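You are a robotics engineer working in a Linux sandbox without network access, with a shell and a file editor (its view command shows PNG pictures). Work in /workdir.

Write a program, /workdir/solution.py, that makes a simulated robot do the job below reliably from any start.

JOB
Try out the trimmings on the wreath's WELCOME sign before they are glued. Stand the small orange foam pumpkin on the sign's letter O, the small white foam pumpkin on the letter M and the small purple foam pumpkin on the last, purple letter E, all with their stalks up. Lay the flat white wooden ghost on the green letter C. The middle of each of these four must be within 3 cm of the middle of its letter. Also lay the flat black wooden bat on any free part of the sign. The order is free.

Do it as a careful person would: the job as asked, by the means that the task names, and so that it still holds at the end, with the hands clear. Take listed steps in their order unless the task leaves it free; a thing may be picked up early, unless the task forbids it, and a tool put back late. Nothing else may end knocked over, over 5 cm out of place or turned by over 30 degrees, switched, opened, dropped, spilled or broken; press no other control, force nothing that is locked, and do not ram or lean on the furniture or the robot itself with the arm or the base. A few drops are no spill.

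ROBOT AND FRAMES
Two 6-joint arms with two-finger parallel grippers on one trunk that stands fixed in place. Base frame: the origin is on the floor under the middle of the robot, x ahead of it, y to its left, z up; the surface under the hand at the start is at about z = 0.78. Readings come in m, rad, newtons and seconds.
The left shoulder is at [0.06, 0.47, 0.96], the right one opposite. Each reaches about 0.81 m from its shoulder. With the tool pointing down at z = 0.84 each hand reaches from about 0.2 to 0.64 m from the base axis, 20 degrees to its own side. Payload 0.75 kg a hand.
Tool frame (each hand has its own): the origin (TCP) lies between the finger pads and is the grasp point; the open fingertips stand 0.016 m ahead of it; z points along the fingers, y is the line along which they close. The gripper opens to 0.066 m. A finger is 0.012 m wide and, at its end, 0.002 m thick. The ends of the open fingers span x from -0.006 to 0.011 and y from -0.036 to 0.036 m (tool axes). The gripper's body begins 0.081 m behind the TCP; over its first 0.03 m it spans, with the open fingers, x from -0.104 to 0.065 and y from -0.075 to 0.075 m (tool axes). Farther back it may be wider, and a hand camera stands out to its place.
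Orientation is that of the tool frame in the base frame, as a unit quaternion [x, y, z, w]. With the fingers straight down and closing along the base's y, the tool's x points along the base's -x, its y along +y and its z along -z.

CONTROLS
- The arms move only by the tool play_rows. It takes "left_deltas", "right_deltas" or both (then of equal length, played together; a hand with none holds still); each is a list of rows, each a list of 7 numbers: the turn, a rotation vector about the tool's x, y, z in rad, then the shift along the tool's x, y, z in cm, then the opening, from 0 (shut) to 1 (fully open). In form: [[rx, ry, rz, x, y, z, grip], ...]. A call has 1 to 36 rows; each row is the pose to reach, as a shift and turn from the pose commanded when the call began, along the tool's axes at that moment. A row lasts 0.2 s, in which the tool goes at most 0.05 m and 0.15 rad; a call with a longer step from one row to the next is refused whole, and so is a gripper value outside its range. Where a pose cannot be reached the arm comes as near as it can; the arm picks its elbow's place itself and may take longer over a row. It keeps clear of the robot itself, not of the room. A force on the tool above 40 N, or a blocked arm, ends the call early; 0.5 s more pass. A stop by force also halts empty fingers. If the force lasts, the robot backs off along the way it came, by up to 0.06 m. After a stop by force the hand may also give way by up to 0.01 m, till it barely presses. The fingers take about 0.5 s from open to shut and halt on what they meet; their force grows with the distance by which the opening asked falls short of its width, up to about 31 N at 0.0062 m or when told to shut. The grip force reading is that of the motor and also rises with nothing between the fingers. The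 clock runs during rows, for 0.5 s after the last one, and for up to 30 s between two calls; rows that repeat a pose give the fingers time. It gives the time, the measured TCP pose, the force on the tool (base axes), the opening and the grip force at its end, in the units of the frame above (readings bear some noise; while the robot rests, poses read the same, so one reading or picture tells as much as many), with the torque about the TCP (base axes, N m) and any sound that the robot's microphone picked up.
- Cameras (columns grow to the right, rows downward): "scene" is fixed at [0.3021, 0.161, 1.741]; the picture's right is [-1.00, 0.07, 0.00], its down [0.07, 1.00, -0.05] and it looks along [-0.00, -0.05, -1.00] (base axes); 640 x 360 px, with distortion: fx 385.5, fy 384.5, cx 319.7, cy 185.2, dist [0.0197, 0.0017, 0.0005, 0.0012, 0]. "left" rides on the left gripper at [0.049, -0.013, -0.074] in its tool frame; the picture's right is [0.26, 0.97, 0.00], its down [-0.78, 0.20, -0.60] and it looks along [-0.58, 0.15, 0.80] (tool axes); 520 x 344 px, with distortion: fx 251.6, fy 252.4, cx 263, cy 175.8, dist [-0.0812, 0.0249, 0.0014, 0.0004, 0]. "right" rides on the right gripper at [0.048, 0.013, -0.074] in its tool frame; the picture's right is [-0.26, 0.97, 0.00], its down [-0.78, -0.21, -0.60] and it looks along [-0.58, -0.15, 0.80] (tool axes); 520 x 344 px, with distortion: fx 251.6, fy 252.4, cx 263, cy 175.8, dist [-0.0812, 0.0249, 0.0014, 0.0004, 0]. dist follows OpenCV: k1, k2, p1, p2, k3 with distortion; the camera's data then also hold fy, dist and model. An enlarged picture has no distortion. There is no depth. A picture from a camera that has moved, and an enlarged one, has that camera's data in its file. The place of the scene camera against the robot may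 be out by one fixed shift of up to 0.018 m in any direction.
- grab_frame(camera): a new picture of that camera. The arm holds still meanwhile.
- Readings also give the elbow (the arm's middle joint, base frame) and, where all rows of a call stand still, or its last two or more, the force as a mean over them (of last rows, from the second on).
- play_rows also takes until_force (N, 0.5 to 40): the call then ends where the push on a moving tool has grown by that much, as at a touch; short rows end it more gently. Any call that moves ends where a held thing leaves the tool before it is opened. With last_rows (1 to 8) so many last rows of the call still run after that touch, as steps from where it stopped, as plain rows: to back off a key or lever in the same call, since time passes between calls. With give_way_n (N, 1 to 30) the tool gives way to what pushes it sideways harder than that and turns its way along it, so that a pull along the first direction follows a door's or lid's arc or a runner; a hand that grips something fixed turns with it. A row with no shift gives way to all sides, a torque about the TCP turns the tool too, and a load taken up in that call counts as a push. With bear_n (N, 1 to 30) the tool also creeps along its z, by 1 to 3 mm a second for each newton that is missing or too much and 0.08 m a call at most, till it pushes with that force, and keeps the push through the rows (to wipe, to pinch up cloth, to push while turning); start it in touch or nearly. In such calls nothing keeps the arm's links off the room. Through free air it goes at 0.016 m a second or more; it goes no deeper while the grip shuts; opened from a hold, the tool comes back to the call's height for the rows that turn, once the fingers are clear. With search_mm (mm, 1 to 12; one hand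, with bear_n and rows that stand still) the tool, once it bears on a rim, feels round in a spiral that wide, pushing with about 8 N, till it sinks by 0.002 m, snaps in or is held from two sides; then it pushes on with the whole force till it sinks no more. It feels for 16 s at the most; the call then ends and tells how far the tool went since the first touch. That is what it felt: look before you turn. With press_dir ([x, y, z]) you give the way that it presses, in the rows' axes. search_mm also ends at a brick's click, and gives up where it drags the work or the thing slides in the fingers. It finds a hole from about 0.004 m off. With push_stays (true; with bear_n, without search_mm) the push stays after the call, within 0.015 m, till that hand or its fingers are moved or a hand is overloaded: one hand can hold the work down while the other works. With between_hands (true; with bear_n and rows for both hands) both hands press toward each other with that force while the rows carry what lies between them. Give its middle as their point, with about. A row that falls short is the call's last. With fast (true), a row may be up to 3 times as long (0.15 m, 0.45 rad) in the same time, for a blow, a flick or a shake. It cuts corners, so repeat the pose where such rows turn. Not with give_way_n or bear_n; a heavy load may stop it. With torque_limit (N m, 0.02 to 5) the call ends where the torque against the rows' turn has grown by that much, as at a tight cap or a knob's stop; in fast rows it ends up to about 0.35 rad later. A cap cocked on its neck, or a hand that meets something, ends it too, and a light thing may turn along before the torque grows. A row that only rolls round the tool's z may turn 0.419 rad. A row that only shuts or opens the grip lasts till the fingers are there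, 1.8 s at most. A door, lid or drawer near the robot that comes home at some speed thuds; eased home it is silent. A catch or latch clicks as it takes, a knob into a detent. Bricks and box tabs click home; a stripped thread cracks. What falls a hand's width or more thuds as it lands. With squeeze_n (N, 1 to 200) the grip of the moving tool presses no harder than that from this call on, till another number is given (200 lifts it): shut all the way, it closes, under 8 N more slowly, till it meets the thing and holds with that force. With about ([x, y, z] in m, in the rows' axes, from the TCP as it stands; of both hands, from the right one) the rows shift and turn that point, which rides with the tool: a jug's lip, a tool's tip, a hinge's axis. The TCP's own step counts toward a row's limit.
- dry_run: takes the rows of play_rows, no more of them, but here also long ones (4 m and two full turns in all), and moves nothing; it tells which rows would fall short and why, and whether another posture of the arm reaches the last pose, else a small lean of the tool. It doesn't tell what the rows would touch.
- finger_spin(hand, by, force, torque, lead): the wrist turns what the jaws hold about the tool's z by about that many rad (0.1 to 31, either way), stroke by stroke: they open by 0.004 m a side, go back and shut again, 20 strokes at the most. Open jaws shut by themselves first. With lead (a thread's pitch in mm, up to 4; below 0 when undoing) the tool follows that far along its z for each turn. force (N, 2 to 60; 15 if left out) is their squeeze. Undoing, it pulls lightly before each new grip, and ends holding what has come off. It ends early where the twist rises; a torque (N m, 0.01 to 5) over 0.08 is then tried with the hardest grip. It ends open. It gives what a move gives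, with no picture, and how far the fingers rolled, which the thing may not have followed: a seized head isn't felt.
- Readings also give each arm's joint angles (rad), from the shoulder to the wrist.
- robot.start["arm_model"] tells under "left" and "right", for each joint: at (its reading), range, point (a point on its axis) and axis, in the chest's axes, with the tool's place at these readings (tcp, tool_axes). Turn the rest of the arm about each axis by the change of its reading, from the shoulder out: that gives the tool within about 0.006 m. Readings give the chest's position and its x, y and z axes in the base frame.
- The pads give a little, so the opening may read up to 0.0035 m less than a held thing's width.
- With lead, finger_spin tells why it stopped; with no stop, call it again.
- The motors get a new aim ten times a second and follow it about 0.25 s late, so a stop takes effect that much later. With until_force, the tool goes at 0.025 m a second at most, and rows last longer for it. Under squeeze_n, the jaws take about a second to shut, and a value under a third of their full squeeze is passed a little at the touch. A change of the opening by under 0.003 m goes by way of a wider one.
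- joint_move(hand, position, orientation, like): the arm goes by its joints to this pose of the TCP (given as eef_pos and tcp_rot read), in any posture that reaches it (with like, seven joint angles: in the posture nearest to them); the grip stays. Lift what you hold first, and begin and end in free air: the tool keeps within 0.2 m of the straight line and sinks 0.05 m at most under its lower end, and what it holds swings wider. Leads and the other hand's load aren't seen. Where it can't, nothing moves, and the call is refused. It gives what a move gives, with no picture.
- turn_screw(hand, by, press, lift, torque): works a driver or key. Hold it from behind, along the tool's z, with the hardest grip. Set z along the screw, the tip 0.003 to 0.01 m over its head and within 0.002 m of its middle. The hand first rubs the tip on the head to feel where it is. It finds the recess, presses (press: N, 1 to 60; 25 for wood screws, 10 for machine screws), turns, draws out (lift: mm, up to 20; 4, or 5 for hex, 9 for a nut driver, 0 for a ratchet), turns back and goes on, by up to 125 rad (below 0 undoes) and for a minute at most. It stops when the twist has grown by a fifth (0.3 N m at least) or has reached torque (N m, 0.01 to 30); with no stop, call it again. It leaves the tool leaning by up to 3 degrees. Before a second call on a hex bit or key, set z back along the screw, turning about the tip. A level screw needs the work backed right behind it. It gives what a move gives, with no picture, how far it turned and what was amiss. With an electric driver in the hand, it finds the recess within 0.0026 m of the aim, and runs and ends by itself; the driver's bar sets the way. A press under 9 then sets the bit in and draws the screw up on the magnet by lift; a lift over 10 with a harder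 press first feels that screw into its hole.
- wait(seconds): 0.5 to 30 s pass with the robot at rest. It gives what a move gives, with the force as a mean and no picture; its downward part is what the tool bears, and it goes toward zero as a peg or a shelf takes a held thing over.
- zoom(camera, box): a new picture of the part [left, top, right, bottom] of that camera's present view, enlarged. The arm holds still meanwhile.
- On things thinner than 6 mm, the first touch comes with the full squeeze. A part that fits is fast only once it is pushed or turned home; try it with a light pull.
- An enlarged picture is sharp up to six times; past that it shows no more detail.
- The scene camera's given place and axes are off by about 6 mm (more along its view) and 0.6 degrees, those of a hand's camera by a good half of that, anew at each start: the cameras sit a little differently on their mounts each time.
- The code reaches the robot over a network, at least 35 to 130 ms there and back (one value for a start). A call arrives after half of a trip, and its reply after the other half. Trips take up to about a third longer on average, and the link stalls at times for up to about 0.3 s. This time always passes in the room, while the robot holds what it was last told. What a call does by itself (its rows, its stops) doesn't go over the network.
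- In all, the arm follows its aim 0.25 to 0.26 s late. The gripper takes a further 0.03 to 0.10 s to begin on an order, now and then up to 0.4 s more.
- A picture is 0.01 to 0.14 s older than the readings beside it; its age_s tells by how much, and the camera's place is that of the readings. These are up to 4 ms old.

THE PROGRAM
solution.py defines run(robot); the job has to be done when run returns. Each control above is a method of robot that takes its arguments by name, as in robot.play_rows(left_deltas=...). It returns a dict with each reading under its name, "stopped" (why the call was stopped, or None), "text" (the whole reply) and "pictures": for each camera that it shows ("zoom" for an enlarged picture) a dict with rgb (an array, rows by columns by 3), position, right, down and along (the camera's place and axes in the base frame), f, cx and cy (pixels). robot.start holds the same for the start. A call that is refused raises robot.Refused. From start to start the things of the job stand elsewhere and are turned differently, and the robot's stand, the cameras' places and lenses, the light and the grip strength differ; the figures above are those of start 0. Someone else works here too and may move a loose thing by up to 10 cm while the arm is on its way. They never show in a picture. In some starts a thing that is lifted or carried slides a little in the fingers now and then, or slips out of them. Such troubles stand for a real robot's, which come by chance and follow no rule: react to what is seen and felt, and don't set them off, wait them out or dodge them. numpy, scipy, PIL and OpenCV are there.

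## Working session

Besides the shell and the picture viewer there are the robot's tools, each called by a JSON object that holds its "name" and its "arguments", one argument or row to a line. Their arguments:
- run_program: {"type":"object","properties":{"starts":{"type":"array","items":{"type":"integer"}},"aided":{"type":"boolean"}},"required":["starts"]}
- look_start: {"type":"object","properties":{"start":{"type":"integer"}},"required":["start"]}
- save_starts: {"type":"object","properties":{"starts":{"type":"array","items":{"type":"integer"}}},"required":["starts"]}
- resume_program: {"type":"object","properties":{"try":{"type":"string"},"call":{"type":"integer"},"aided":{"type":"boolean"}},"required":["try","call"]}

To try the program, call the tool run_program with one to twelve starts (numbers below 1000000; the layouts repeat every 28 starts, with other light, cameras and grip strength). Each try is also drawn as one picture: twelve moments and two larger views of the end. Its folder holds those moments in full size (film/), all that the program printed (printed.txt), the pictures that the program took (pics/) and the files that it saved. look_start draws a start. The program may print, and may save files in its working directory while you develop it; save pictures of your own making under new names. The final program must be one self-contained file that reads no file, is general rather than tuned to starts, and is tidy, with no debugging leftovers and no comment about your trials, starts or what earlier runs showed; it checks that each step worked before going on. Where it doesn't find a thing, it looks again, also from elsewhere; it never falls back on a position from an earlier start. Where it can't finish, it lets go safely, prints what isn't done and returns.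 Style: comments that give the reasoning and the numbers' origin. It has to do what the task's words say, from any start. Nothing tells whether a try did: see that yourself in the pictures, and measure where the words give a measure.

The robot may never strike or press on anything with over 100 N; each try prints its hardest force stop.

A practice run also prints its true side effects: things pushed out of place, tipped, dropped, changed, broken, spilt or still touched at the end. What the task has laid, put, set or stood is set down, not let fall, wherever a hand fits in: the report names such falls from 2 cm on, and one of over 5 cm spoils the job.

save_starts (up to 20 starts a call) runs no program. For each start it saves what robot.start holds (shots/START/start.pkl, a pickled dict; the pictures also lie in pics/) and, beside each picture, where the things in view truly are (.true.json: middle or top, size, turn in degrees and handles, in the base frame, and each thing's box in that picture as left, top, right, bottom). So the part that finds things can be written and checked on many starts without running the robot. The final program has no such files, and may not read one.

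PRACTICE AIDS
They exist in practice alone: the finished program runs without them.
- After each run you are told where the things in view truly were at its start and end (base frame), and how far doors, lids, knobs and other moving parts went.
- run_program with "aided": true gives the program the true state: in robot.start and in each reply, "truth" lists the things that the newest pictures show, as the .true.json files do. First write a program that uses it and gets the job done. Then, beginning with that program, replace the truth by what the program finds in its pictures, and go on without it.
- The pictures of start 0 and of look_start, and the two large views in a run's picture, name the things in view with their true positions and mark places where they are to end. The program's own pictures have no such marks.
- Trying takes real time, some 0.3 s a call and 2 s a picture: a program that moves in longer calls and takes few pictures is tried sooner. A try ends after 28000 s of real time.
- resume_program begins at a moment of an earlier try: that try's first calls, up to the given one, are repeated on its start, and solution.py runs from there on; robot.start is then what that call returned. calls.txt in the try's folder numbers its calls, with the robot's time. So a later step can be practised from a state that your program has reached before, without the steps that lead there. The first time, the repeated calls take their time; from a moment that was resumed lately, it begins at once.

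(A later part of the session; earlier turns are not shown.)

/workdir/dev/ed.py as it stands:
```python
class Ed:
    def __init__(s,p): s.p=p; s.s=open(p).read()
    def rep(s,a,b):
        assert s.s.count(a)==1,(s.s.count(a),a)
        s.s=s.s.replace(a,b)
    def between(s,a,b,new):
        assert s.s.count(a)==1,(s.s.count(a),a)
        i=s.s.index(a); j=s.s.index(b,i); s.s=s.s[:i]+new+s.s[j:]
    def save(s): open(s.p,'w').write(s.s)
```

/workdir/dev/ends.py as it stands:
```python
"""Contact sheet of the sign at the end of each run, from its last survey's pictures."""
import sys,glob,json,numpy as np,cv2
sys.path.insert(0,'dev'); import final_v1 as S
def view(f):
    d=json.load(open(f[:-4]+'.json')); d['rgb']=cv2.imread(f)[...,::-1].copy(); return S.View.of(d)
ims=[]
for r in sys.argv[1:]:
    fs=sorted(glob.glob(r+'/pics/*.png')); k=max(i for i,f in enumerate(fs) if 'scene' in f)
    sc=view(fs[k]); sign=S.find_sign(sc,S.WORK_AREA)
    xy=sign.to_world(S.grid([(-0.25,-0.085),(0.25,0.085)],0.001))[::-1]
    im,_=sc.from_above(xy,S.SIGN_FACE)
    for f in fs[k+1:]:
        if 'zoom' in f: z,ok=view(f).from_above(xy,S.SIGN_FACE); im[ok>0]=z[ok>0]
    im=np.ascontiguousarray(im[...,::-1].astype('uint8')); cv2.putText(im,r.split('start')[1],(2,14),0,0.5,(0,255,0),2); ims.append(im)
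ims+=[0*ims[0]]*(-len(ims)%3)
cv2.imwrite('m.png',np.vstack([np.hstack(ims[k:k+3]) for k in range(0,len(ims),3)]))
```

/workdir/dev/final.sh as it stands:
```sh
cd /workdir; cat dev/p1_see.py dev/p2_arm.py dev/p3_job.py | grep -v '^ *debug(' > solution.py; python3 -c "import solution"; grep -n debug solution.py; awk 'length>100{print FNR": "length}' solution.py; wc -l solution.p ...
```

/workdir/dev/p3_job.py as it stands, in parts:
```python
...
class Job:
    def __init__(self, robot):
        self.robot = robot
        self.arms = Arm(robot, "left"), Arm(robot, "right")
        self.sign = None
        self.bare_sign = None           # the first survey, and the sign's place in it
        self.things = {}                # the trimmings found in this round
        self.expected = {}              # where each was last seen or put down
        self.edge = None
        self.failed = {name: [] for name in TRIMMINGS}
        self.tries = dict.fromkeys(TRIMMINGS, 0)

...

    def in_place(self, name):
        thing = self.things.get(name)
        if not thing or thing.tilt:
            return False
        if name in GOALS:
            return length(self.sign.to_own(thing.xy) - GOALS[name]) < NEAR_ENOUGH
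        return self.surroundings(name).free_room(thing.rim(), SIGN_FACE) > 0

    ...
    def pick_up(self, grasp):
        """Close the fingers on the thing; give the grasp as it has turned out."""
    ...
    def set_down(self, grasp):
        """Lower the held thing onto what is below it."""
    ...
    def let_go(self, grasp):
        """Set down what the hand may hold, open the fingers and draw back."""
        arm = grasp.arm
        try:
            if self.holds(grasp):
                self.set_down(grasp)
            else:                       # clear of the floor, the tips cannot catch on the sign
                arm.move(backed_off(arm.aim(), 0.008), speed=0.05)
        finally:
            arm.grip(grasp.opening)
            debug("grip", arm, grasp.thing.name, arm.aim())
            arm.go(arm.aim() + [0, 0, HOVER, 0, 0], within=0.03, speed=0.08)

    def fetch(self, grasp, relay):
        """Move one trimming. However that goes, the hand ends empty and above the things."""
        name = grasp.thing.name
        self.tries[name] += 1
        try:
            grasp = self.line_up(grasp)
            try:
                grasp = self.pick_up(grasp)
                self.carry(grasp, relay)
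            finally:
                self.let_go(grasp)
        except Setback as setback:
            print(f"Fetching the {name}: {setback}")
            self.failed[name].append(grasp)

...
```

```bash
cd /workdir && cat dev/p2_arm.py; ls runs | tail -5; cat dev/judge.py
```

```text
# ---------------------------------------------------------------------------
# The arms. An "aim" is [x, y, z, yaw, lean] of the TCP in the survey's frame: the
# fingers point down, leaning forward toward the heading `yaw`, and close level.
# ---------------------------------------------------------------------------

FULL_OPENING = 0.066
TIP_CORNER = np.array([0.0085, 0.0, 0.016])     # a fingertip's corner on the camera's side
HAND_LENGTH = 0.200             # from wrist to TCP in the arm model
ARM_LENGTH = 0.607              # from shoulder to wrist, with the elbow halfway
# In the last 20 mm of a stretch, the joints' friction reads as a force near the 40 N at
# which the robot stops.
REACH = ARM_LENGTH - 0.020
JOINTS = [0, 1, 3, 4, 5, 6]     # the third of the seven readings is a fixed joint
TRAVEL_HEIGHT = TABLE + 0.13    # the fingertips pass 6 cm above the stalks

# Friction leaves each joint behind its command. These are the measured gaps, for a falling
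# and for a rising angle. The shoulder's grow with its load, and are per metre of reach.
LEADS = np.array([[-3, -91, -14, -3, -5, -3], [3, -8, 2, 3, 4, 3]]) / 1000

# What calibration may adjust, with the error to expect in each: the joints' zeros,
# the shoulder's sag per metre of reach, shift and scale of the survey's frame, and
# shift and turn of the hand camera on its mount.
ZEROS, SAG, SHIFT, SCALE = slice(0, 6), 6, slice(7, 10), 10
MOUNT_SHIFT, MOUNT_TURN = slice(11, 14), slice(14, 17)
SPREAD = np.r_[[0.02] * 3, [0.05] * 3, 0.02, [0.02] * 3, 0.012, [0.004] * 3, [0.006] * 3]


class Setback(Exception):
    """A step did not work out; the next round starts from a fresh look."""


def tool_axes(yaw, lean):
    return Rotation.from_euler("ZY", [yaw, np.pi - lean]).as_matrix()


def pose_gap(goal, pose):
    return np.r_[goal[0] - pose[0], Rotation.from_matrix(goal[1] @ pose[1].T).as_rotvec()]


class Arm:
    def __init__(self, robot, side):
        self.robot, self.side, self.reading = robot, side, robot.start
        self.outward = 1 if side == "left" else -1
        model = robot.start["arm_model"][side]
        self.model = {key: np.array(value) for key, value in model.items()}
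        self.chest = np.array(robot.start["chest position"])
        self.errors = np.zeros(len(SPREAD))
        self.command = (np.array(self.read("eef_pos")),
                        Rotation.from_quat(self.read("tcp_rot")).as_matrix())
        self.command_known = False
        self.opening = FULL_OPENING
        self.rising = np.zeros(6, int)          # which way each joint has last moved
        self.trims = np.zeros_like(LEADS)       # what this arm needs beyond the usual leads
        camera, (tcp, axes) = View.of(robot.start["pictures"][side]), self.command
        self.mount = axes.T @ (camera.position - tcp), axes.T @ camera.axes
        self.beside_fingers = camera.usable

    def read(self, name):
        return self.reading[f"{self.side}_{name}"]

    def joints(self):
        return np.array(self.read("joint angles"))[JOINTS]

    def chain(self, joints):
        """TCP, tool axes and Jacobian by the robot's own model."""
        turn, shift, hinges = np.eye(3), self.chest, []
        for k, angle in zip(JOINTS, joints):
            axis, point = self.model["axis"][k], self.model["point"][k]
            hinges.append((turn @ axis, turn @ point + shift))
            step = cv2.Rodrigues(axis * (angle - self.model["at"][k]))[0]
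            turn, shift = turn @ step, shift + turn @ (point - step @ point)
        tcp = turn @ self.model["tcp"] + shift
        axes, points = np.array(hinges).transpose(1, 0, 2)
        return tcp, turn @ self.model["tool_axes"].T, np.c_[np.cross(axes, tcp - points), axes].T

    def overhang(self, joints):
        """The level distance from shoulder to TCP, with which the shoulder's load grows."""
        return length((self.chain(joints)[0] - self.model["point"][1])[:2])

    def tool_pose(self, joints, errors):
        """Where the tool truly is, in the survey's frame, at these joint readings."""
        joints = joints + errors[ZEROS]
        joints[1] += errors[SAG] * (self.overhang(joints) - 0.45)
        tcp, axes, _ = self.chain(joints)
        return self.in_survey(tcp, errors), axes

    @staticmethod
    def in_survey(point, errors):
        return point + errors[SHIFT] + errors[SCALE] * (point - [0.4, 0, TABLE])

    def camera_pose(self, joints, errors):
        tcp, axes = self.tool_pose(joints, errors)
        return (tcp + axes @ (self.mount[0] + errors[MOUNT_SHIFT]),
                axes @ cv2.Rodrigues(errors[MOUNT_TURN])[0] @ self.mount[1])

    def shoulder(self):
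        return self.in_survey(self.chest + self.model["point"][1], self.errors)

    def heading(self, xy):
        """The yaw that points straight away from the shoulder."""
        away = xy - self.shoulder()[:2]
        return np.arctan2(away[..., 1], away[..., 0])

    def aim_at(self, tcp, yaw, lean):
        """An aim whose yaw is within half a turn of the heading, as the wrist's roll is."""
        heading = self.heading(tcp[:2])
        return np.r_[tcp, heading + wrapped(yaw - heading), lean]

    def aim(self):
        """Where the hand is now."""
        tcp, axes = self.tool_pose(self.joints(), self.errors)
        return self.aim_at(tcp, np.arctan2(-axes[0, 1], axes[1, 1]), np.arcsin(-axes[2, 0]))

    def within_reach(self, aim):
        """The aim, drawn in toward the shoulder if the arm would be stretched too far."""
        wrist = aim[:3] - HAND_LENGTH * tool_axes(*aim[3:])[:, 2] - self.shoulder()
        allowed = np.sqrt(REACH ** 2 - wrist[2] ** 2)
        return aim - np.r_[wrist[:2] * max(0, 1 - allowed / length(wrist[:2])), 0, 0, 0]

    def joints_for(self, aim, joints):
        goal = aim[:3], tool_axes(*aim[3:])
        for _ in range(5):
            gap = pose_gap(goal, self.tool_pose(joints, self.errors))
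            jacobian = self.chain(joints)[2]
            damped = jacobian.T @ jacobian + 1e-5 * np.eye(6)
            joints = joints + np.linalg.solve(damped, jacobian.T @ gap)
        return joints

    def call(self, control, **arguments):
        try:
            self.reading = control(**arguments)
        except self.robot.Refused as refusal:
            raise Setback(str(refusal)) from refusal

    def play(self, poses, **options):
        """Command these poses, one a row."""
        for first in range(0, len(poses), 36):
            batch, (tcp, axes) = poses[first:first + 36], self.command
            rows = [np.r_[Rotation.from_matrix(axes.T @ turn).as_rotvec(),
                          100 * axes.T @ (place - tcp), self.opening / FULL_OPENING].tolist()
                    for place, turn in batch]
            self.call(self.robot.play_rows, **{f"{self.side}_deltas": rows}, **options)
            self.command = batch[-1]
            stopped, text = self.reading["stopped"], self.reading["text"]
            if stopped or "out of reach" in text or "commanded pose is now" in text:
                self.command, self.command_known = self.chain(self.joints())[:2], False
                raise Setback(stopped or "the hand did not get there")

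    def move(self, *aims, speed=0.15):
        """Go along straight lines through the aims, slowing down toward the last; give the
        angles by which the joints fall short."""
        corners = np.array([self.aim(), *aims])
        legs = np.diff(corners, axis=0)
        # In rows of 0.2 s. Of a row's 0.15 rad, 0.04 are left for changes of the lead.
        rows = np.maximum(length(legs[:, :3]) / (0.2 * speed), length(legs[:, 3:]) / 0.11)
        marks = np.r_[0, np.cumsum(rows)]
        to_go = np.r_[0, 0, 0.1, 0.4, np.arange(1, marks[-1])]
        joints = turning_point = self.joints()
        rising, poses = self.rising.copy(), []
        for mark in marks[-1] - to_go[to_go <= marks[-1]][::-1]:
            aim = np.array([np.interp(mark, marks, column) for column in corners.T])
            joints = self.joints_for(self.within_reach(aim), joints)
            under_way = np.abs(joints - turning_point) > 0.002
            rising[under_way] = (joints > turning_point)[under_way]
            turning_point = np.where(under_way, joints, turning_point)
            leads = LEADS * [1, self.overhang(joints), 1, 1, 1, 1] + self.trims
            lead = leads[rising, range(6)]
            if not poses:               # take up the friction first, so all joints start together
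                poses = self.steps(self.command, self.chain(self.joints() + lead)[:2])
            poses += self.steps(poses[-1], self.chain(joints + lead)[:2])
        self.play(poses)
        self.rising = rising
        debug("move", self, aims[-1], joints + lead - self.joints())
        return joints - self.joints()

    @staticmethod
    def steps(start, end):
        """The way between two poses in as many steps as the rows' limits ask for."""
        gap = pose_gap(end, start)
        count = int(max(length(gap[:3]) / 0.048, length(gap[3:]) / 0.145)) + 1
        return [(start[0] + part[:3], cv2.Rodrigues(part[3:])[0] @ start[1])
                for part in np.outer(np.arange(1, count + 1) / count, gap)]

    def go(self, *aims, within=0.01, speed=0.15):
        """Move through free air, trimming the joints' leads, till the last aim is met."""
        for _ in range(4):
            short = self.move(*aims, speed=speed)
            # Part of each shortfall is chance, so only part of it is taken over.
            self.trims[self.rising, range(6)] += 0.6 * short
            self.trims = np.clip(self.trims, -0.015, 0.015)
            aims = aims[-1:]
            if length((self.within_reach(aims[0]) - self.aim())[:3]) < within:
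                return

    def nudge(self, rise):
        self.play([(self.command[0] + [0, 0, rise], self.command[1])] * 2)
        debug("nudge", self, rise)

    def touch_down(self, lowest):
        """Sink in small steps till the floor stops the hand, and then barely bear on it."""
        # The shoulder gives way by a radian for 450 N m, so the hand is stiffer near it.
        give = length(self.aim()[:2] - self.shoulder()[:2]) ** 2 / 450
        step = np.clip(6 * give, 0.001, 0.003)
        while self.aim()[2] > lowest:
            before = self.read("eef_pos")[2]
            self.nudge(-step)
            if before - self.read("eef_pos")[2] < step / 3:
                break
        # Friction keeps the push up; the hand would lift off at a reading of -9 N.
        self.nudge(np.clip(self.read("contact_force")[2] + 3, 0, 30) * give)

    def grip(self, opening, **options):
        self.opening = opening
        self.play([self.command] * 4, **options)

    def park(self):
        """Rise, and swing out to the side, clear of the scene camera's view."""
        here = self.aim()
        if here[2] < TRAVEL_HEIGHT:
            self.go(np.r_[here[:2], TRAVEL_HEIGHT + 0.02, here[3:]], within=0.03)
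        if not self.command_known:
            # Rows count from the commanded pose, which no reading tells; this sets it.
            tcp, axes = self.chain(self.joints())[:2]
            self.call(self.robot.joint_move, hand=self.side, position=tcp.tolist(),
                      orientation=Rotation.from_matrix(axes).as_quat().tolist(),
                      like=list(self.read("joint angles")))
            self.command, self.command_known = (tcp, axes), True
        self.opening = FULL_OPENING
        if not self.parked():
            side = self.outward
            self.move(self.gate(), np.array([0.22, 0.70 * side, 1.0, 45 * DEG * side, 0]))

    def parked(self):
        return abs(self.read("eef_pos")[1]) > 0.65 and self.read("eef_pos")[0] < 0.28

    def gate(self):
        """An aim in front of the shoulder, by which the hand leaves and enters its park."""
        return np.array([0.35, 0.50 * self.outward, 0.98, 0, 0])

    def travel(self, aim, within):
        """Bring the empty hand to an aim from above."""
        here = self.aim()
        risen = np.r_[here[:2], max(here[2], TRAVEL_HEIGHT), here[3:]]
        above = np.r_[aim[:2], max(aim[2] + 0.02, TRAVEL_HEIGHT), aim[3:]]
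        self.go(self.gate() if self.parked() else risen, above, aim, within=within)

    def look(self):
        picture = self.robot.grab_frame(camera=self.side)["pictures"][self.side]
        position, axes = self.camera_pose(self.joints(), self.errors)
        return replace(View.of(picture), position=position, axes=axes, usable=self.beside_fingers)

    def tip_pixels(self, view, errors, beyond=0.0):
        """Where the open fingertips' corners, or points just beyond, belong in the picture."""
        corners = TIP_CORNER + [[beyond, side * (FULL_OPENING / 2 - beyond), beyond / 2]
                                for side in (-1, 1)]
        return replace(view, position=self.mount[0] + errors[MOUNT_SHIFT],
                       axes=cv2.Rodrigues(errors[MOUNT_TURN])[0] @ self.mount[1]).project(corners)

    def find_fingers(self, views):
        """Mask the open fingers, which are black in every view; give their corners' pixels."""
        dark = np.max([blurred(view.rgb.max(axis=2), 0.7) for view in views], axis=0) < 80
        _, labels, stats, _ = cv2.connectedComponentsWithStats(dark.astype(np.uint8))
        fingers = dark & (stats[:, cv2.CC_STAT_AREA] > 2000)[labels]
        self.beside_fingers = 1 - cv2.dilate(fingers.astype(np.uint8), np.ones((7, 7)))
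        pixels, corners = np.argwhere(fingers)[:, ::-1], []
        guesses = [self.tip_pixels(views[0], 0 * SPREAD, beyond) for beyond in (0, 0.001)]
        for guess, outside in zip(*guesses):
            near = pixels[length(pixels - guess) < 50]
            corners.append(near[(near @ (outside - guess)).argmax()] if len(near) else guess)
        return np.array(corners)

    def calibrate(self, survey, sign):
        """Look at the sign in several postures and fit the arm's errors to those views."""
        along = sorted((sign.to_world([u, 0]) for u in (-0.17, -0.06, 0.06, 0.17)),
                       key=lambda xy: length(xy - self.shoulder()[:2]))
        start = View.of(self.robot.start["pictures"][self.side])
        sightings = []

        def misfit(errors, tips):
            # Backlash leaves about 1 mm and 4 mrad in each view; a corner is good to a pixel.
            gaps = [pose_gap(pose, self.camera_pose(joints, errors)) / np.repeat([0.001, 0.004], 3)
                    for joints, pose in sightings]
            return np.r_[np.ravel(gaps), np.ravel(self.tip_pixels(start, errors) - tips),
                         errors / SPREAD]

        # Each posture: the spot looked at, the yaw off the heading, and the lean. The second
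        # set is needed only if fewer than four views agree.
        for postures in (((0, 0, 0), (0, -55, 0), (2, 0, 20), (1, 60, 0)),
                         ((1, 30, 15), (1, -30, 0), (0, 25, 10))):
            shots = []
            for spot, off, lean in postures:
                yaw = self.heading(along[spot]) + off * DEG * self.outward
                back = turned([0.03 + 0.15 * np.sin(lean * DEG), 0], yaw)
                self.travel(np.r_[along[spot] - back, TRAVEL_HEIGHT, yaw, lean * DEG], within=0.05)
                shots.append((self.joints(), self.look()))
            tips = self.find_fingers([start] + [view for _, view in shots])
            for joints, view in shots:
                view = registered(replace(view, usable=self.beside_fingers), survey, sign)
                if view:
                    sightings.append((joints, (view.position, view.axes)))
            fit = least_squares(misfit, self.errors, loss="soft_l1", f_scale=2, x_scale=SPREAD,
                                args=(tips,))
            self.errors = fit.x
            debug("cal", self, fit, len(sightings))
            if (np.abs(fit.fun[:6 * len(sightings)]).reshape(-1, 6).max(axis=1) < 3).sum() >= 4:
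                return
        if len(sightings) < 2:
            raise Setback(f"the {self.side} hand's pictures do not match the survey")
023_start28016
023_start28017
023_start28020
023_start28024
023_start28025
"""stdin: start  ghost(x y)  sign(x y yaw)  bat(x y yaw)  white(x y) orange(x y) purple(x y), in mm"""
import sys,numpy as np
sys.path.insert(0,'dev'); import sol as S
for l in sys.stdin:
    if not l.strip(): continue
    v=list(map(float,l.split())); n=v[0]; own=lambda p:S.turned(np.array(p)-v[3:5],-v[5]*S.DEG)
    e=[np.hypot(*(own(p)-g)) for p,g in((v[1:3],(0,0)),(v[11:13],(68,4.5)),(v[9:11],(134.5,7.7)),(v[13:15],(202,13.2)))]
    e2=[np.hypot(*(own(p)-1000*S.LETTERS[k])) for p,k in((v[1:3],3),(v[11:13],4),(v[9:11],5),(v[13:15],6))]
    rim=own(v[6:8]+S.turned(1000*S.OUTLINES['bat'],v[8]*S.DEG))
    print('%d off marks C O M E %s | off print %s | bat middle %s, rim inside by %.0f'%(n,' '.join('%.0f'%x for x in e),' '.join('%.0f'%x for x in e2),own(v[6:8]).round(),(1000*S.SIGN_HALF-abs(rim)).min()))
```

```bash
cd /workdir && python3 - <<'E'
import sys; sys.path.insert(0,'dev')
from ed import Ed
e=Ed('dev/p3_job.py')
e.rep("""        self.edge = None
        self.failed =""","""        self.fallen = set()             # those taken hold of, and not set down since
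        self.edge = None
        self.failed =""")
e.rep("""    def in_place(self, name):
        thing = self.things.get(name)
        if not thing or thing.tilt:
""","""    def in_place(self, name):
        \"\"\"What has merely fallen into its place does not count: it is to be laid there.\"\"\"
        thing = self.things.get(name)
        if not thing or thing.tilt or name in self.fallen:
""")
e.rep("""                self.set_down(grasp)
            else: ""","""                self.set_down(grasp)
                self.fallen.discard(grasp.thing.name)
            else: """)
e.rep("""                grasp = self.pick_up(grasp)
""","""                grasp = self.pick_up(grasp)
                self.fallen.add(name)
""")
e.save()
E
bash dev/final.sh; diff solution.py dev/final_v1.py; sed -n 268,278p dev/p3_job.py; cat runs/023_start28014/printed.txt; grep -n "left the tool" -r runs/02[123]_*/calls.txt | cut -c1-300 | head
```

```text
1298 solution.py
0e038e79fb70948ca5af5ce55b78d75f  solution.py
992d991
<         self.fallen = set()             # those taken hold of, and not set down since
1081d1079
<         """What has merely fallen into its place does not count: it is to be laid there."""
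1083c1081
<         if not thing or thing.tilt or name in self.fallen:
---
>         if not thing or thing.tilt:
1198d1195
<                 self.fallen.discard(grasp.thing.name)
1213d1209
<                 self.fallen.add(name)

# ---------------------------------------------------------------------------
# The job
# ---------------------------------------------------------------------------

# Halfway between what a trimming scores and what look-alikes on the table score.
LEAST_SCORE = {"ghost": 0.7, "bat": 0.7, **dict.fromkeys(PUMPKINS, 0.85)}
NEAR_ENOUGH = 0.016             # of the 30 mm allowed, the rest is left for errors of sight
MOST_TRIES = 8                  # for each trimming


Fetching the ghost: the fingers missed it
Fetching the ghost: stopped in row 11 (left hand): the held thing left the tool; the commanded pose is now the measured one
Fetching the bat: stopped in row 26 (left hand): the held thing left the tool; the commanded pose is now the measured one
All five trimmings are in place.
```

{"name": "run_program", "arguments": {
  "starts": [28014,140,141,142,143,144,145,146,147,148,149,150]
}}

```text
start 28014: the program ran to its end; ended at 616 s after 264 calls; force stops 0; side effects: none; picture: runs/024_start28014/film.png
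truly, at the start (base frame, m): wooden ghost middle [0.231, 0.139, 0.781], turned -170.0 degrees; welcome sign middle [0.405, 0.072, 0.783], turned 91.0 degrees; wooden bat middle [0.261, 0.369, 0.781], turned 154.0 degrees; foam pumpkin middle [0.22, -0.096, 0.804], turned -80.0 degrees; sign face top [0.402, 0.193, 0.784], turned 91.0 degrees; foam pumpkin middle [0.242, 0.015, 0.804], turned -99.0 degrees; foam pumpkin middle [0.34, -0.327, 0.804], turned -82.0 degrees; tied mesh curl middle [0.727, 0.208, 0.824], its own corners [[0.708, 0.268, 0.803], [0.774, 0.181, 0.826], [0.759, 0.165, 0.824], [0.67, 0.222, 0.812]], 82% lying open; tied mesh curl middle [0.758, 0.055, 0.814], its own corners [[0.771, 0.044, 0.81], [0.77, 0.085, 0.813], [0.754, 0.08, 0.812], [0.743, 0.027, 0.81]], 100% lying open; tied mesh curl middle [0.75, 0.144, 0.832], its own corners [[0.747, 0.171, 0.834], [0.781, 0.161, 0.832], [0.772, 0.135, 0.828], [0.721, 0.115, 0.819]], 100% lying open; tied mesh curl middle [0.763, 0.217, 0.834], its own corners [[0.766, 0.262, 0.806], [0.779, 0.171, 0.842], [0.775, 0.171, 0.844], [0.754, 0.26, 0.807]], 57% lying open
truly, at the end (base frame, m): wooden ghost middle [0.399, 0.072, 0.785], turned -166.0 degrees; welcome sign middle [0.402, 0.07, 0.783], turned 92.0 degrees; wooden bat middle [0.389, -0.04, 0.785], turned 111.0 degrees; foam pumpkin middle [0.392, 0.204, 0.808], turned 11.0 degrees; sign face top [0.399, 0.192, 0.784], turned 91.0 degrees; foam pumpkin middle [0.399, 0.135, 0.808], turned -148.0 degrees; foam pumpkin middle [0.382, 0.27, 0.808], turned -18.0 degrees; flat striped mesh piece middle [0.562, 0.65, 0.782], its own corners [[0.467, 0.777, 0.787], [0.467, 0.523, 0.79], [0.657, 0.523, 0.79], [0.658, 0.777, 0.787]],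 100% lying open
Fetching the ghost: stopped in row 9 (left hand): the held thing left the tool; the commanded pose is now the measured one
Fetching the bat: stopped in row 15 (left hand): the held thing left the tool; the commanded pose is now the measured one
Fetching the bat: stopped in row 14 (left hand): the held thing left the tool; the commanded pose is now the measured one
All five trimmings are in place.

start 140: the program ran to its end; ended at 355 s after 145 calls; force stops 0; side effects: none; picture: runs/024_start140/film.png
truly, at the start (base frame, m): wooden ghost middle [0.328, 0.108, 0.781], turned -90.0 degrees; welcome sign middle [0.484, 0.06, 0.783], turned -90.0 degrees; wooden bat middle [0.467, 0.363, 0.781], turned -63.0 degrees; foam pumpkin middle [0.345, -0.144, 0.804], turned 114.0 degrees; sign face top [0.484, -0.062, 0.784], turned -91.0 degrees; foam pumpkin middle [0.277, -0.008, 0.804], turned 23.0 degrees; foam pumpkin middle [0.468, -0.216, 0.804], turned -108.0 degrees
truly, at the end (base frame, m): wooden ghost middle [0.486, 0.061, 0.786], turned -130.0 degrees; welcome sign middle [0.484, 0.06, 0.783], turned -90.0 degrees; wooden bat middle [0.486, 0.167, 0.786], turned -40.0 degrees; foam pumpkin middle [0.49, -0.078, 0.809], turned 145.0 degrees; sign face top [0.484, -0.062, 0.784], turned -91.0 degrees; foam pumpkin middle [0.491, -0.009, 0.809], turned 34.0 degrees; foam pumpkin middle [0.497, -0.14, 0.809], turned -109.0 degrees; flat striped mesh piece middle [0.612, 0.65, 0.782], its own corners [[0.517, 0.777, 0.787], [0.517, 0.523, 0.79], [0.707, 0.523, 0.79], [0.707, 0.777, 0.787]], 100% lying open
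All five trimmings are in place.

start 141: the program ran to its end; ended at 427 s after 161 calls; force stops 0; side effects: none; picture: runs/024_start141/film.png
truly, at the start (base frame, m): wooden ghost middle [0.324, 0.228, 0.781], turned 171.0 degrees; welcome sign middle [0.534, 0.06, 0.783], turned -90.0 degrees; wooden bat middle [0.503, 0.375, 0.781], turned -48.0 degrees; foam pumpkin middle [0.368, -0.21, 0.804], turned 65.0 degrees; sign face top [0.534, -0.062, 0.784], turned -91.0 degrees; foam pumpkin middle [0.401, 0.108, 0.804], turned -99.0 degrees; foam pumpkin middle [0.462, -0.395, 0.804], turned 94.0 degrees
truly, at the end (base frame, m): wooden ghost middle [0.539, 0.059, 0.786], turned -138.0 degrees; welcome sign middle [0.534, 0.059, 0.783], turned -90.0 degrees; wooden bat middle [0.537, 0.186, 0.786], turned -39.0 degrees; foam pumpkin middle [0.542, -0.077, 0.809], turned 119.0 degrees; sign face top [0.534, -0.062, 0.784], turned -91.0 degrees; foam pumpkin middle [0.537, -0.01, 0.809], turned -81.0 degrees; foam pumpkin middle [0.552, -0.139, 0.809], turned 104.0 degrees
Fetching the ghost: stopped in row 18 (left hand): the held thing left the tool; the commanded pose is now the measured one
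All five trimmings are in place.

start 142: the program ran to its end; ended at 416 s after 164 calls; force stops 0; side effects: none; picture: runs/024_start142/film.png
truly, at the start (base frame, m): wooden ghost middle [0.318, 0.225, 0.781], turned -58.0 degrees; welcome sign middle [0.483, 0.127, 0.783], turned 91.0 degrees; wooden bat middle [0.387, 0.385, 0.781], turned -104.0 degrees; foam pumpkin middle [0.296, -0.103, 0.804], turned -110.0 degrees; sign face top [0.482, 0.248, 0.784], turned 90.0 degrees; foam pumpkin middle [0.33, 0.03, 0.804], turned -90.0 degrees; foam pumpkin middle [0.444, -0.359, 0.804], turned 150.0 degrees
truly, at the end (base frame, m): wooden ghost middle [0.484, 0.126, 0.786], turned -121.0 degrees; welcome sign middle [0.483, 0.127, 0.783], turned 91.0 degrees; wooden bat middle [0.467, 0.031, 0.785], turned -60.0 degrees; foam pumpkin middle [0.476, 0.26, 0.808], turned -109.0 degrees; sign face top [0.482, 0.248, 0.784], turned 90.0 degrees; foam pumpkin middle [0.481, 0.191, 0.808], turned -100.0 degrees; foam pumpkin middle [0.465, 0.324, 0.808], turned -131.0 degrees; flat striped mesh piece middle [0.612, 0.65, 0.782], its own corners [[0.517, 0.777, 0.787], [0.517, 0.523, 0.79], [0.707, 0.523, 0.79], [0.708, 0.777, 0.787]], 100% lying open
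All five trimmings are in place.

start 143: the program ran to its end; ended at 503 s after 202 calls; force stops 0; side effects: none; picture: runs/024_start143/film.png
truly, at the start (base frame, m): wooden ghost middle [0.273, 0.273, 0.781], turned 99.0 degrees; welcome sign middle [0.403, 0.092, 0.783], turned 89.0 degrees; wooden bat middle [0.322, 0.4, 0.781], turned 15.0 degrees; foam pumpkin middle [0.235, -0.113, 0.804], turned 121.0 degrees; sign face top [0.407, 0.213, 0.784], turned 88.0 degrees; foam pumpkin middle [0.231, 0.104, 0.804], turned 17.0 degrees; foam pumpkin middle [0.393, -0.342, 0.804], turned 3.0 degrees; flat striped mesh piece middle [0.562, 0.65, 0.782], its own corners [[0.467, 0.777, 0.787], [0.467, 0.523, 0.79], [0.657, 0.523, 0.79], [0.657, 0.777, 0.787]], 100% lying open; tied mesh curl middle [0.726, 0.208, 0.824], its own corners [[0.708, 0.268, 0.803], [0.774, 0.181, 0.826], [0.759, 0.166, 0.824], [0.67, 0.222, 0.812]], 82% lying open; tied mesh curl middle [0.763, 0.217, 0.834], its own corners [[0.766, 0.263, 0.806], [0.779, 0.172, 0.842], [0.775, 0.171, 0.844], [0.754, 0.26, 0.807]], 57% lying open; pipe cleaner middle [0.761, 0.494, 0.784]
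truly, at the end (base frame, m): wooden ghost middle [0.403, 0.092, 0.786], turned 51.0 degrees; welcome sign middle [0.404, 0.092, 0.783], turned 89.0 degrees; wooden bat middle [0.385, -0.002, 0.785], turned -60.0 degrees; foam pumpkin middle [0.401, 0.222, 0.808], turned 123.0 degrees; sign face top [0.407, 0.213, 0.784], turned 88.0 degrees; foam pumpkin middle [0.402, 0.158, 0.808], turned -63.0 degrees; foam pumpkin middle [0.394, 0.292, 0.808], turned 79.0 degrees; flat striped mesh piece middle [0.562, 0.65, 0.782], its own corners [[0.467, 0.777, 0.787], [0.467, 0.523, 0.79], [0.657, 0.523, 0.79], [0.657, 0.777, 0.787]], 100% lying open
Fetching the ghost: stopped in row 11 (left hand): the held thing left the tool; the commanded pose is now the measured one
All five trimmings are in place.

start 144: the program ran to its end; ended at 449 s after 179 calls; force stops 0; side effects: none; picture: runs/024_start144/film.png
truly, at the start (base frame, m): wooden ghost middle [0.27, 0.292, 0.781], turned -111.0 degrees; welcome sign middle [0.417, 0.096, 0.783], turned 84.0 degrees; wooden bat middle [0.296, 0.42, 0.781], turned 154.0 degrees; foam pumpkin middle [0.24, 0.012, 0.804], turned -4.0 degrees; sign face top [0.431, 0.216, 0.784], turned 83.0 degrees; foam pumpkin middle [0.279, 0.103, 0.804], turned 179.0 degrees; foam pumpkin middle [0.428, -0.29, 0.804], turned 143.0 degrees; tied mesh curl middle [0.726, 0.258, 0.824], its own corners [[0.708, 0.318, 0.803], [0.774, 0.231, 0.826], [0.759, 0.216, 0.824], [0.67, 0.272, 0.812]], 82% lying open; tied mesh curl middle [0.763, 0.267, 0.834], its own corners [[0.766, 0.313, 0.806], [0.779, 0.222, 0.842], [0.775, 0.221, 0.844], [0.754, 0.31, 0.807]], 57% lying open
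truly, at the end (base frame, m): wooden ghost middle [0.415, 0.096, 0.786], turned -131.0 degrees; welcome sign middle [0.418, 0.095, 0.783], turned 84.0 degrees; wooden bat middle [0.393, 0.019, 0.785], turned 131.0 degrees; foam pumpkin middle [0.427, 0.227, 0.809], turned -65.0 degrees; sign face top [0.431, 0.216, 0.784], turned 83.0 degrees; foam pumpkin middle [0.423, 0.159, 0.809], turned 170.0 degrees; foam pumpkin middle [0.431, 0.291, 0.809], turned -149.0 degrees; flat striped mesh piece middle [0.562, 0.7, 0.782], its own corners [[0.467, 0.827, 0.787], [0.467, 0.573, 0.79], [0.657, 0.573, 0.79], [0.657, 0.827, 0.787]], 100% lying open
Fetching the bat: it is no longer where it was
All five trimmings are in place.

start 145: the program ran to its end; ended at 354 s after 144 calls; force stops 0; side effects: none; picture: runs/024_start145/film.png
truly, at the start (base frame, m): wooden ghost middle [0.307, 0.222, 0.781], turned -2.0 degrees; welcome sign middle [0.477, 0.034, 0.783], turned -87.0 degrees; wooden bat middle [0.312, 0.298, 0.781], turned 25.0 degrees; foam pumpkin middle [0.325, -0.117, 0.804], turned -162.0 degrees; sign face top [0.484, -0.087, 0.784], turned -87.0 degrees; foam pumpkin middle [0.326, 0.062, 0.804], turned 114.0 degrees; foam pumpkin middle [0.493, -0.368, 0.804], turned 55.0 degrees
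truly, at the end (base frame, m): wooden ghost middle [0.479, 0.035, 0.786], turned 30.0 degrees; welcome sign middle [0.477, 0.034, 0.783], turned -86.0 degrees; wooden bat middle [0.468, 0.204, 0.786], turned -21.0 degrees; foam pumpkin middle [0.495, -0.097, 0.809], turned -132.0 degrees; sign face top [0.484, -0.087, 0.784], turned -87.0 degrees; foam pumpkin middle [0.483, -0.028, 0.809], turned 134.0 degrees; foam pumpkin middle [0.504, -0.164, 0.809], turned 64.0 degrees; flat striped mesh piece middle [0.612, 0.6, 0.782], its own corners [[0.517, 0.727, 0.787], [0.517, 0.473, 0.79], [0.707, 0.473, 0.79], [0.708, 0.727, 0.787]], 100% lying open
All five trimmings are in place.

start 146: the program ran to its end; ended at 370 s after 151 calls; force stops 0; side effects: none; picture: runs/024_start146/film.png
truly, at the start (base frame, m): wooden ghost middle [0.366, 0.199, 0.781], turned -98.0 degrees; welcome sign middle [0.484, 0.11, 0.783], turned -90.0 degrees; wooden bat middle [0.391, 0.459, 0.781], turned -73.0 degrees; foam pumpkin middle [0.275, -0.126, 0.804], turned -4.0 degrees; sign face top [0.484, -0.012, 0.784], turned -91.0 degrees; foam pumpkin middle [0.276, 0.028, 0.804], turned 17.0 degrees; foam pumpkin middle [0.414, -0.264, 0.804], turned 164.0 degrees
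truly, at the end (base frame, m): wooden ghost middle [0.488, 0.11, 0.786], turned -120.0 degrees; welcome sign middle [0.484, 0.11, 0.783], turned -90.0 degrees; wooden bat middle [0.484, 0.206, 0.786], turned -40.0 degrees; foam pumpkin middle [0.493, -0.022, 0.809], turned 16.0 degrees; sign face top [0.484, -0.011, 0.784], turned -91.0 degrees; foam pumpkin middle [0.488, 0.048, 0.809], turned 16.0 degrees; foam pumpkin middle [0.504, -0.086, 0.809], turned 176.0 degrees; flat striped mesh piece middle [0.612, 0.7, 0.782], its own corners [[0.517, 0.827, 0.787], [0.517, 0.573, 0.79], [0.707, 0.573, 0.79], [0.707, 0.827, 0.787]], 100% lying open
All five trimmings are in place.

start 147: the program ran to its end; ended at 449 s after 185 calls; force stops 0; side effects: none; picture: runs/024_start147/film.png
truly, at the start (base frame, m): wooden ghost middle [0.365, 0.268, 0.781], turned -92.0 degrees; welcome sign middle [0.467, 0.128, 0.783], turned -96.0 degrees; wooden bat middle [0.298, 0.444, 0.781], turned -126.0 degrees; foam pumpkin middle [0.292, -0.071, 0.804], turned -18.0 degrees; sign face top [0.454, 0.008, 0.784], turned -97.0 degrees; foam pumpkin middle [0.348, 0.105, 0.804], turned 83.0 degrees; foam pumpkin middle [0.487, -0.329, 0.804], turned 130.0 degrees
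truly, at the end (base frame, m): wooden ghost middle [0.462, 0.131, 0.786], turned -116.0 degrees; welcome sign middle [0.467, 0.134, 0.783], turned -96.0 degrees; wooden bat middle [0.486, 0.301, 0.786], turned 169.0 degrees; foam pumpkin middle [0.46, 0.005, 0.808], turned -17.0 degrees; sign face top [0.454, 0.013, 0.784], turned -97.0 degrees; foam pumpkin middle [0.464, 0.07, 0.808], turned 63.0 degrees; foam pumpkin middle [0.459, -0.064, 0.808], turned 149.0 degrees; flat striped mesh piece middle [0.612, 0.65, 0.782], its own corners [[0.517, 0.777, 0.787], [0.517, 0.523, 0.79], [0.707, 0.523, 0.79], [0.708, 0.777, 0.787]], 100% lying open
Fetching the ghost: stopped in row 14 (left hand): the held thing left the tool; the commanded pose is now the measured one
Fetching the bat: stopped in row 17 (left hand): the held thing left the tool; the commanded pose is now the measured one
All five trimmings are in place.

start 148: the program ran to its end; ended at 362 s after 149 calls; force stops 0; side effects: none; picture: runs/024_start148/film.png
truly, at the start (base frame, m): wooden ghost middle [0.354, 0.031, 0.781], turned 82.0 degrees; welcome sign middle [0.478, 0.087, 0.783], turned -88.0 degrees; wooden bat middle [0.328, 0.379, 0.781], turned -150.0 degrees; foam pumpkin middle [0.295, -0.134, 0.804], turned 6.0 degrees; sign face top [0.482, -0.035, 0.784], turned -89.0 degrees; foam pumpkin middle [0.318, -0.063, 0.804], turned 11.0 degrees; foam pumpkin middle [0.366, -0.281, 0.804], turned -49.0 degrees
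truly, at the end (base frame, m): wooden ghost middle [0.488, 0.081, 0.786], turned 50.0 degrees; welcome sign middle [0.484, 0.084, 0.783], turned -88.0 degrees; wooden bat middle [0.477, 0.256, 0.786], turned 160.0 degrees; foam pumpkin middle [0.495, -0.055, 0.809], turned 26.0 degrees; sign face top [0.488, -0.038, 0.784], turned -88.0 degrees; foam pumpkin middle [0.49, 0.017, 0.809], turned 12.0 degrees; foam pumpkin middle [0.503, -0.117, 0.809], turned -44.0 degrees
All five trimmings are in place.

start 149: the program ran to its end; ended at 550 s after 218 calls; force stops 0; side effects: none; picture: runs/024_start149/film.png
truly, at the start (base frame, m): wooden ghost middle [0.287, 0.169, 0.781], turned -24.0 degrees; welcome sign middle [0.42, 0.035, 0.783], turned 86.0 degrees; wooden bat middle [0.281, 0.281, 0.781], turned 77.0 degrees; foam pumpkin middle [0.296, -0.202, 0.804], turned -122.0 degrees; sign face top [0.428, 0.157, 0.784], turned 86.0 degrees; foam pumpkin middle [0.261, 0.002, 0.804], turned -90.0 degrees; foam pumpkin middle [0.35, -0.366, 0.804], turned 10.0 degrees; tied mesh curl middle [0.726, 0.158, 0.824], its own corners [[0.708, 0.218, 0.803], [0.774, 0.131, 0.826], [0.759, 0.116, 0.824], [0.67, 0.172, 0.812]], 82% lying open; tied mesh curl middle [0.75, 0.094, 0.832], its own corners [[0.747, 0.121, 0.834], [0.78, 0.111, 0.832], [0.772, 0.085, 0.828], [0.721, 0.065, 0.819]], 100% lying open; tied mesh curl middle [0.763, 0.167, 0.834], its own corners [[0.766, 0.213, 0.806], [0.779, 0.122, 0.842], [0.775, 0.121, 0.844], [0.754, 0.21, 0.807]], 57% lying open; tied mesh curl middle [0.765, 0.07, 0.871], its own corners [[0.731, 0.058, 0.878], [0.771, 0.109, 0.853], [0.788, 0.096, 0.862], [0.753, 0.045, 0.887]],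 32% lying open
truly, at the end (base frame, m): wooden ghost middle [0.418, 0.038, 0.786], turned 30.0 degrees; welcome sign middle [0.42, 0.035, 0.783], turned 86.0 degrees; wooden bat middle [0.397, -0.085, 0.785], turned 59.0 degrees; foam pumpkin middle [0.421, 0.169, 0.808], turned -123.0 degrees; sign face top [0.428, 0.157, 0.784], turned 86.0 degrees; foam pumpkin middle [0.421, 0.104, 0.808], turned -90.0 degrees; foam pumpkin middle [0.414, 0.235, 0.808], turned 69.0 degrees; flat striped mesh piece middle [0.562, 0.6, 0.782], its own corners [[0.467, 0.727, 0.787], [0.467, 0.473, 0.79], [0.657, 0.473, 0.79], [0.657, 0.727, 0.787]], 100% lying open; small bowl middle [0.61, -0.73, 0.801], turned -90.0 degrees
All five trimmings are in place.

start 150: the program ran to its end; ended at 356 s after 150 calls; force stops 0; side effects: none; picture: runs/024_start150/film.png
truly, at the start (base frame, m): wooden ghost middle [0.35, 0.12, 0.781], turned 173.0 degrees; welcome sign middle [0.484, 0.01, 0.783], turned -90.0 degrees; wooden bat middle [0.288, 0.275, 0.781], turned -147.0 degrees; foam pumpkin middle [0.314, -0.254, 0.804], turned 104.0 degrees; sign face top [0.484, -0.112, 0.784], turned -91.0 degrees; foam pumpkin middle [0.285, 0.021, 0.804], turned 20.0 degrees; foam pumpkin middle [0.434, -0.36, 0.804], turned 73.0 degrees
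truly, at the end (base frame, m): wooden ghost middle [0.487, 0.011, 0.786], turned -141.0 degrees; welcome sign middle [0.484, 0.01, 0.783], turned -90.0 degrees; wooden bat middle [0.485, 0.179, 0.786], turned 160.0 degrees; foam pumpkin middle [0.492, -0.126, 0.809], turned 145.0 degrees; sign face top [0.484, -0.112, 0.784], turned -91.0 degrees; foam pumpkin middle [0.488, -0.055, 0.809], turned 33.0 degrees; foam pumpkin middle [0.499, -0.189, 0.809], turned 73.0 degrees
All five trimmings are in place.
```

```bash
cd /workdir && python3 dev/judge.py <<'E'
28014 399 72 402 70 92 389 -40 111 392 204 399 135 382 270
140 486 61 484 60 -90 486 167 -40 490 -78 491 -9 497 -140
141 539 59 534 59 -90 537 186 -39 542 -77 537 -10 552 -139
142 484 126 483 127 91 467 31 -60 476 260 481 191 465 324
143 403 92 404 92 89 385 -2 -60 401 222 402 158 394 292
144 415 96 418 95 84 393 19 131 427 227 423 159 431 291
145 479 35 477 34 -86 468 204 -21 495 -97 483 -28 504 -164
146 488 110 484 110 -90 484 206 -40 493 -22 488 48 504 -86
147 462 131 467 134 -96 486 301 169 460 5 464 70 459 -64
148 488 81 484 84 -88 477 256 160 495 -55 490 17 503 -117
149 418 38 420 35 86 397 -85 59 421 169 421 104 414 235
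150 487 11 484 10 -90 485 179 160 492 -126 488 -55 499 -189
E
python3 dev/ends.py runs/024_*
```

```text
28014 off marks C O M E 4 5 2 1 | off print 3 2 6 7 | bat middle [-109.   17.], rim inside by 34
140 off marks C O M E 2 3 4 2 | off print 1 6 9 7 | bat middle [-107.    2.], rim inside by 38
141 off marks C O M E 5 2 2 6 | off print 4 5 7 6 | bat middle [-127.    3.], rim inside by 38
142 off marks C O M E 1 5 3 5 | off print 2 2 5 4 | bat middle [-96.  18.], rim inside by 28
143 off marks C O M E 1 2 5 2 | off print 0 2 2 6 | bat middle [-94.  17.], rim inside by 27
144 off marks C O M E 3 5 4 8 | off print 2 1 4 7 | bat middle [-78.  17.], rim inside by 26
145 off marks C O M E 2 6 3 3 | off print 1 2 3 6 | bat middle [-170.    3.], rim inside by 34
146 off marks C O M E 4 6 3 9 | off print 3 3 4 6 | bat middle [-96.   0.], rim inside by 36
147 off marks C O M E 6 4 6 4 | off print 7 1 0 5 | bat middle [-168.    1.], rim inside by 31
148 off marks C O M E 5 1 5 1 | off print 4 3 10 8 | bat middle [-172.   -1.], rim inside by 32
149 off marks C O M E 4 1 1 7 | off print 3 5 5 8 | bat middle [-121.   15.], rim inside by 33
150 off marks C O M E 3 3 2 3 | off print 2 2 7 6 | bat middle [-169.    1.], rim inside by 31
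```

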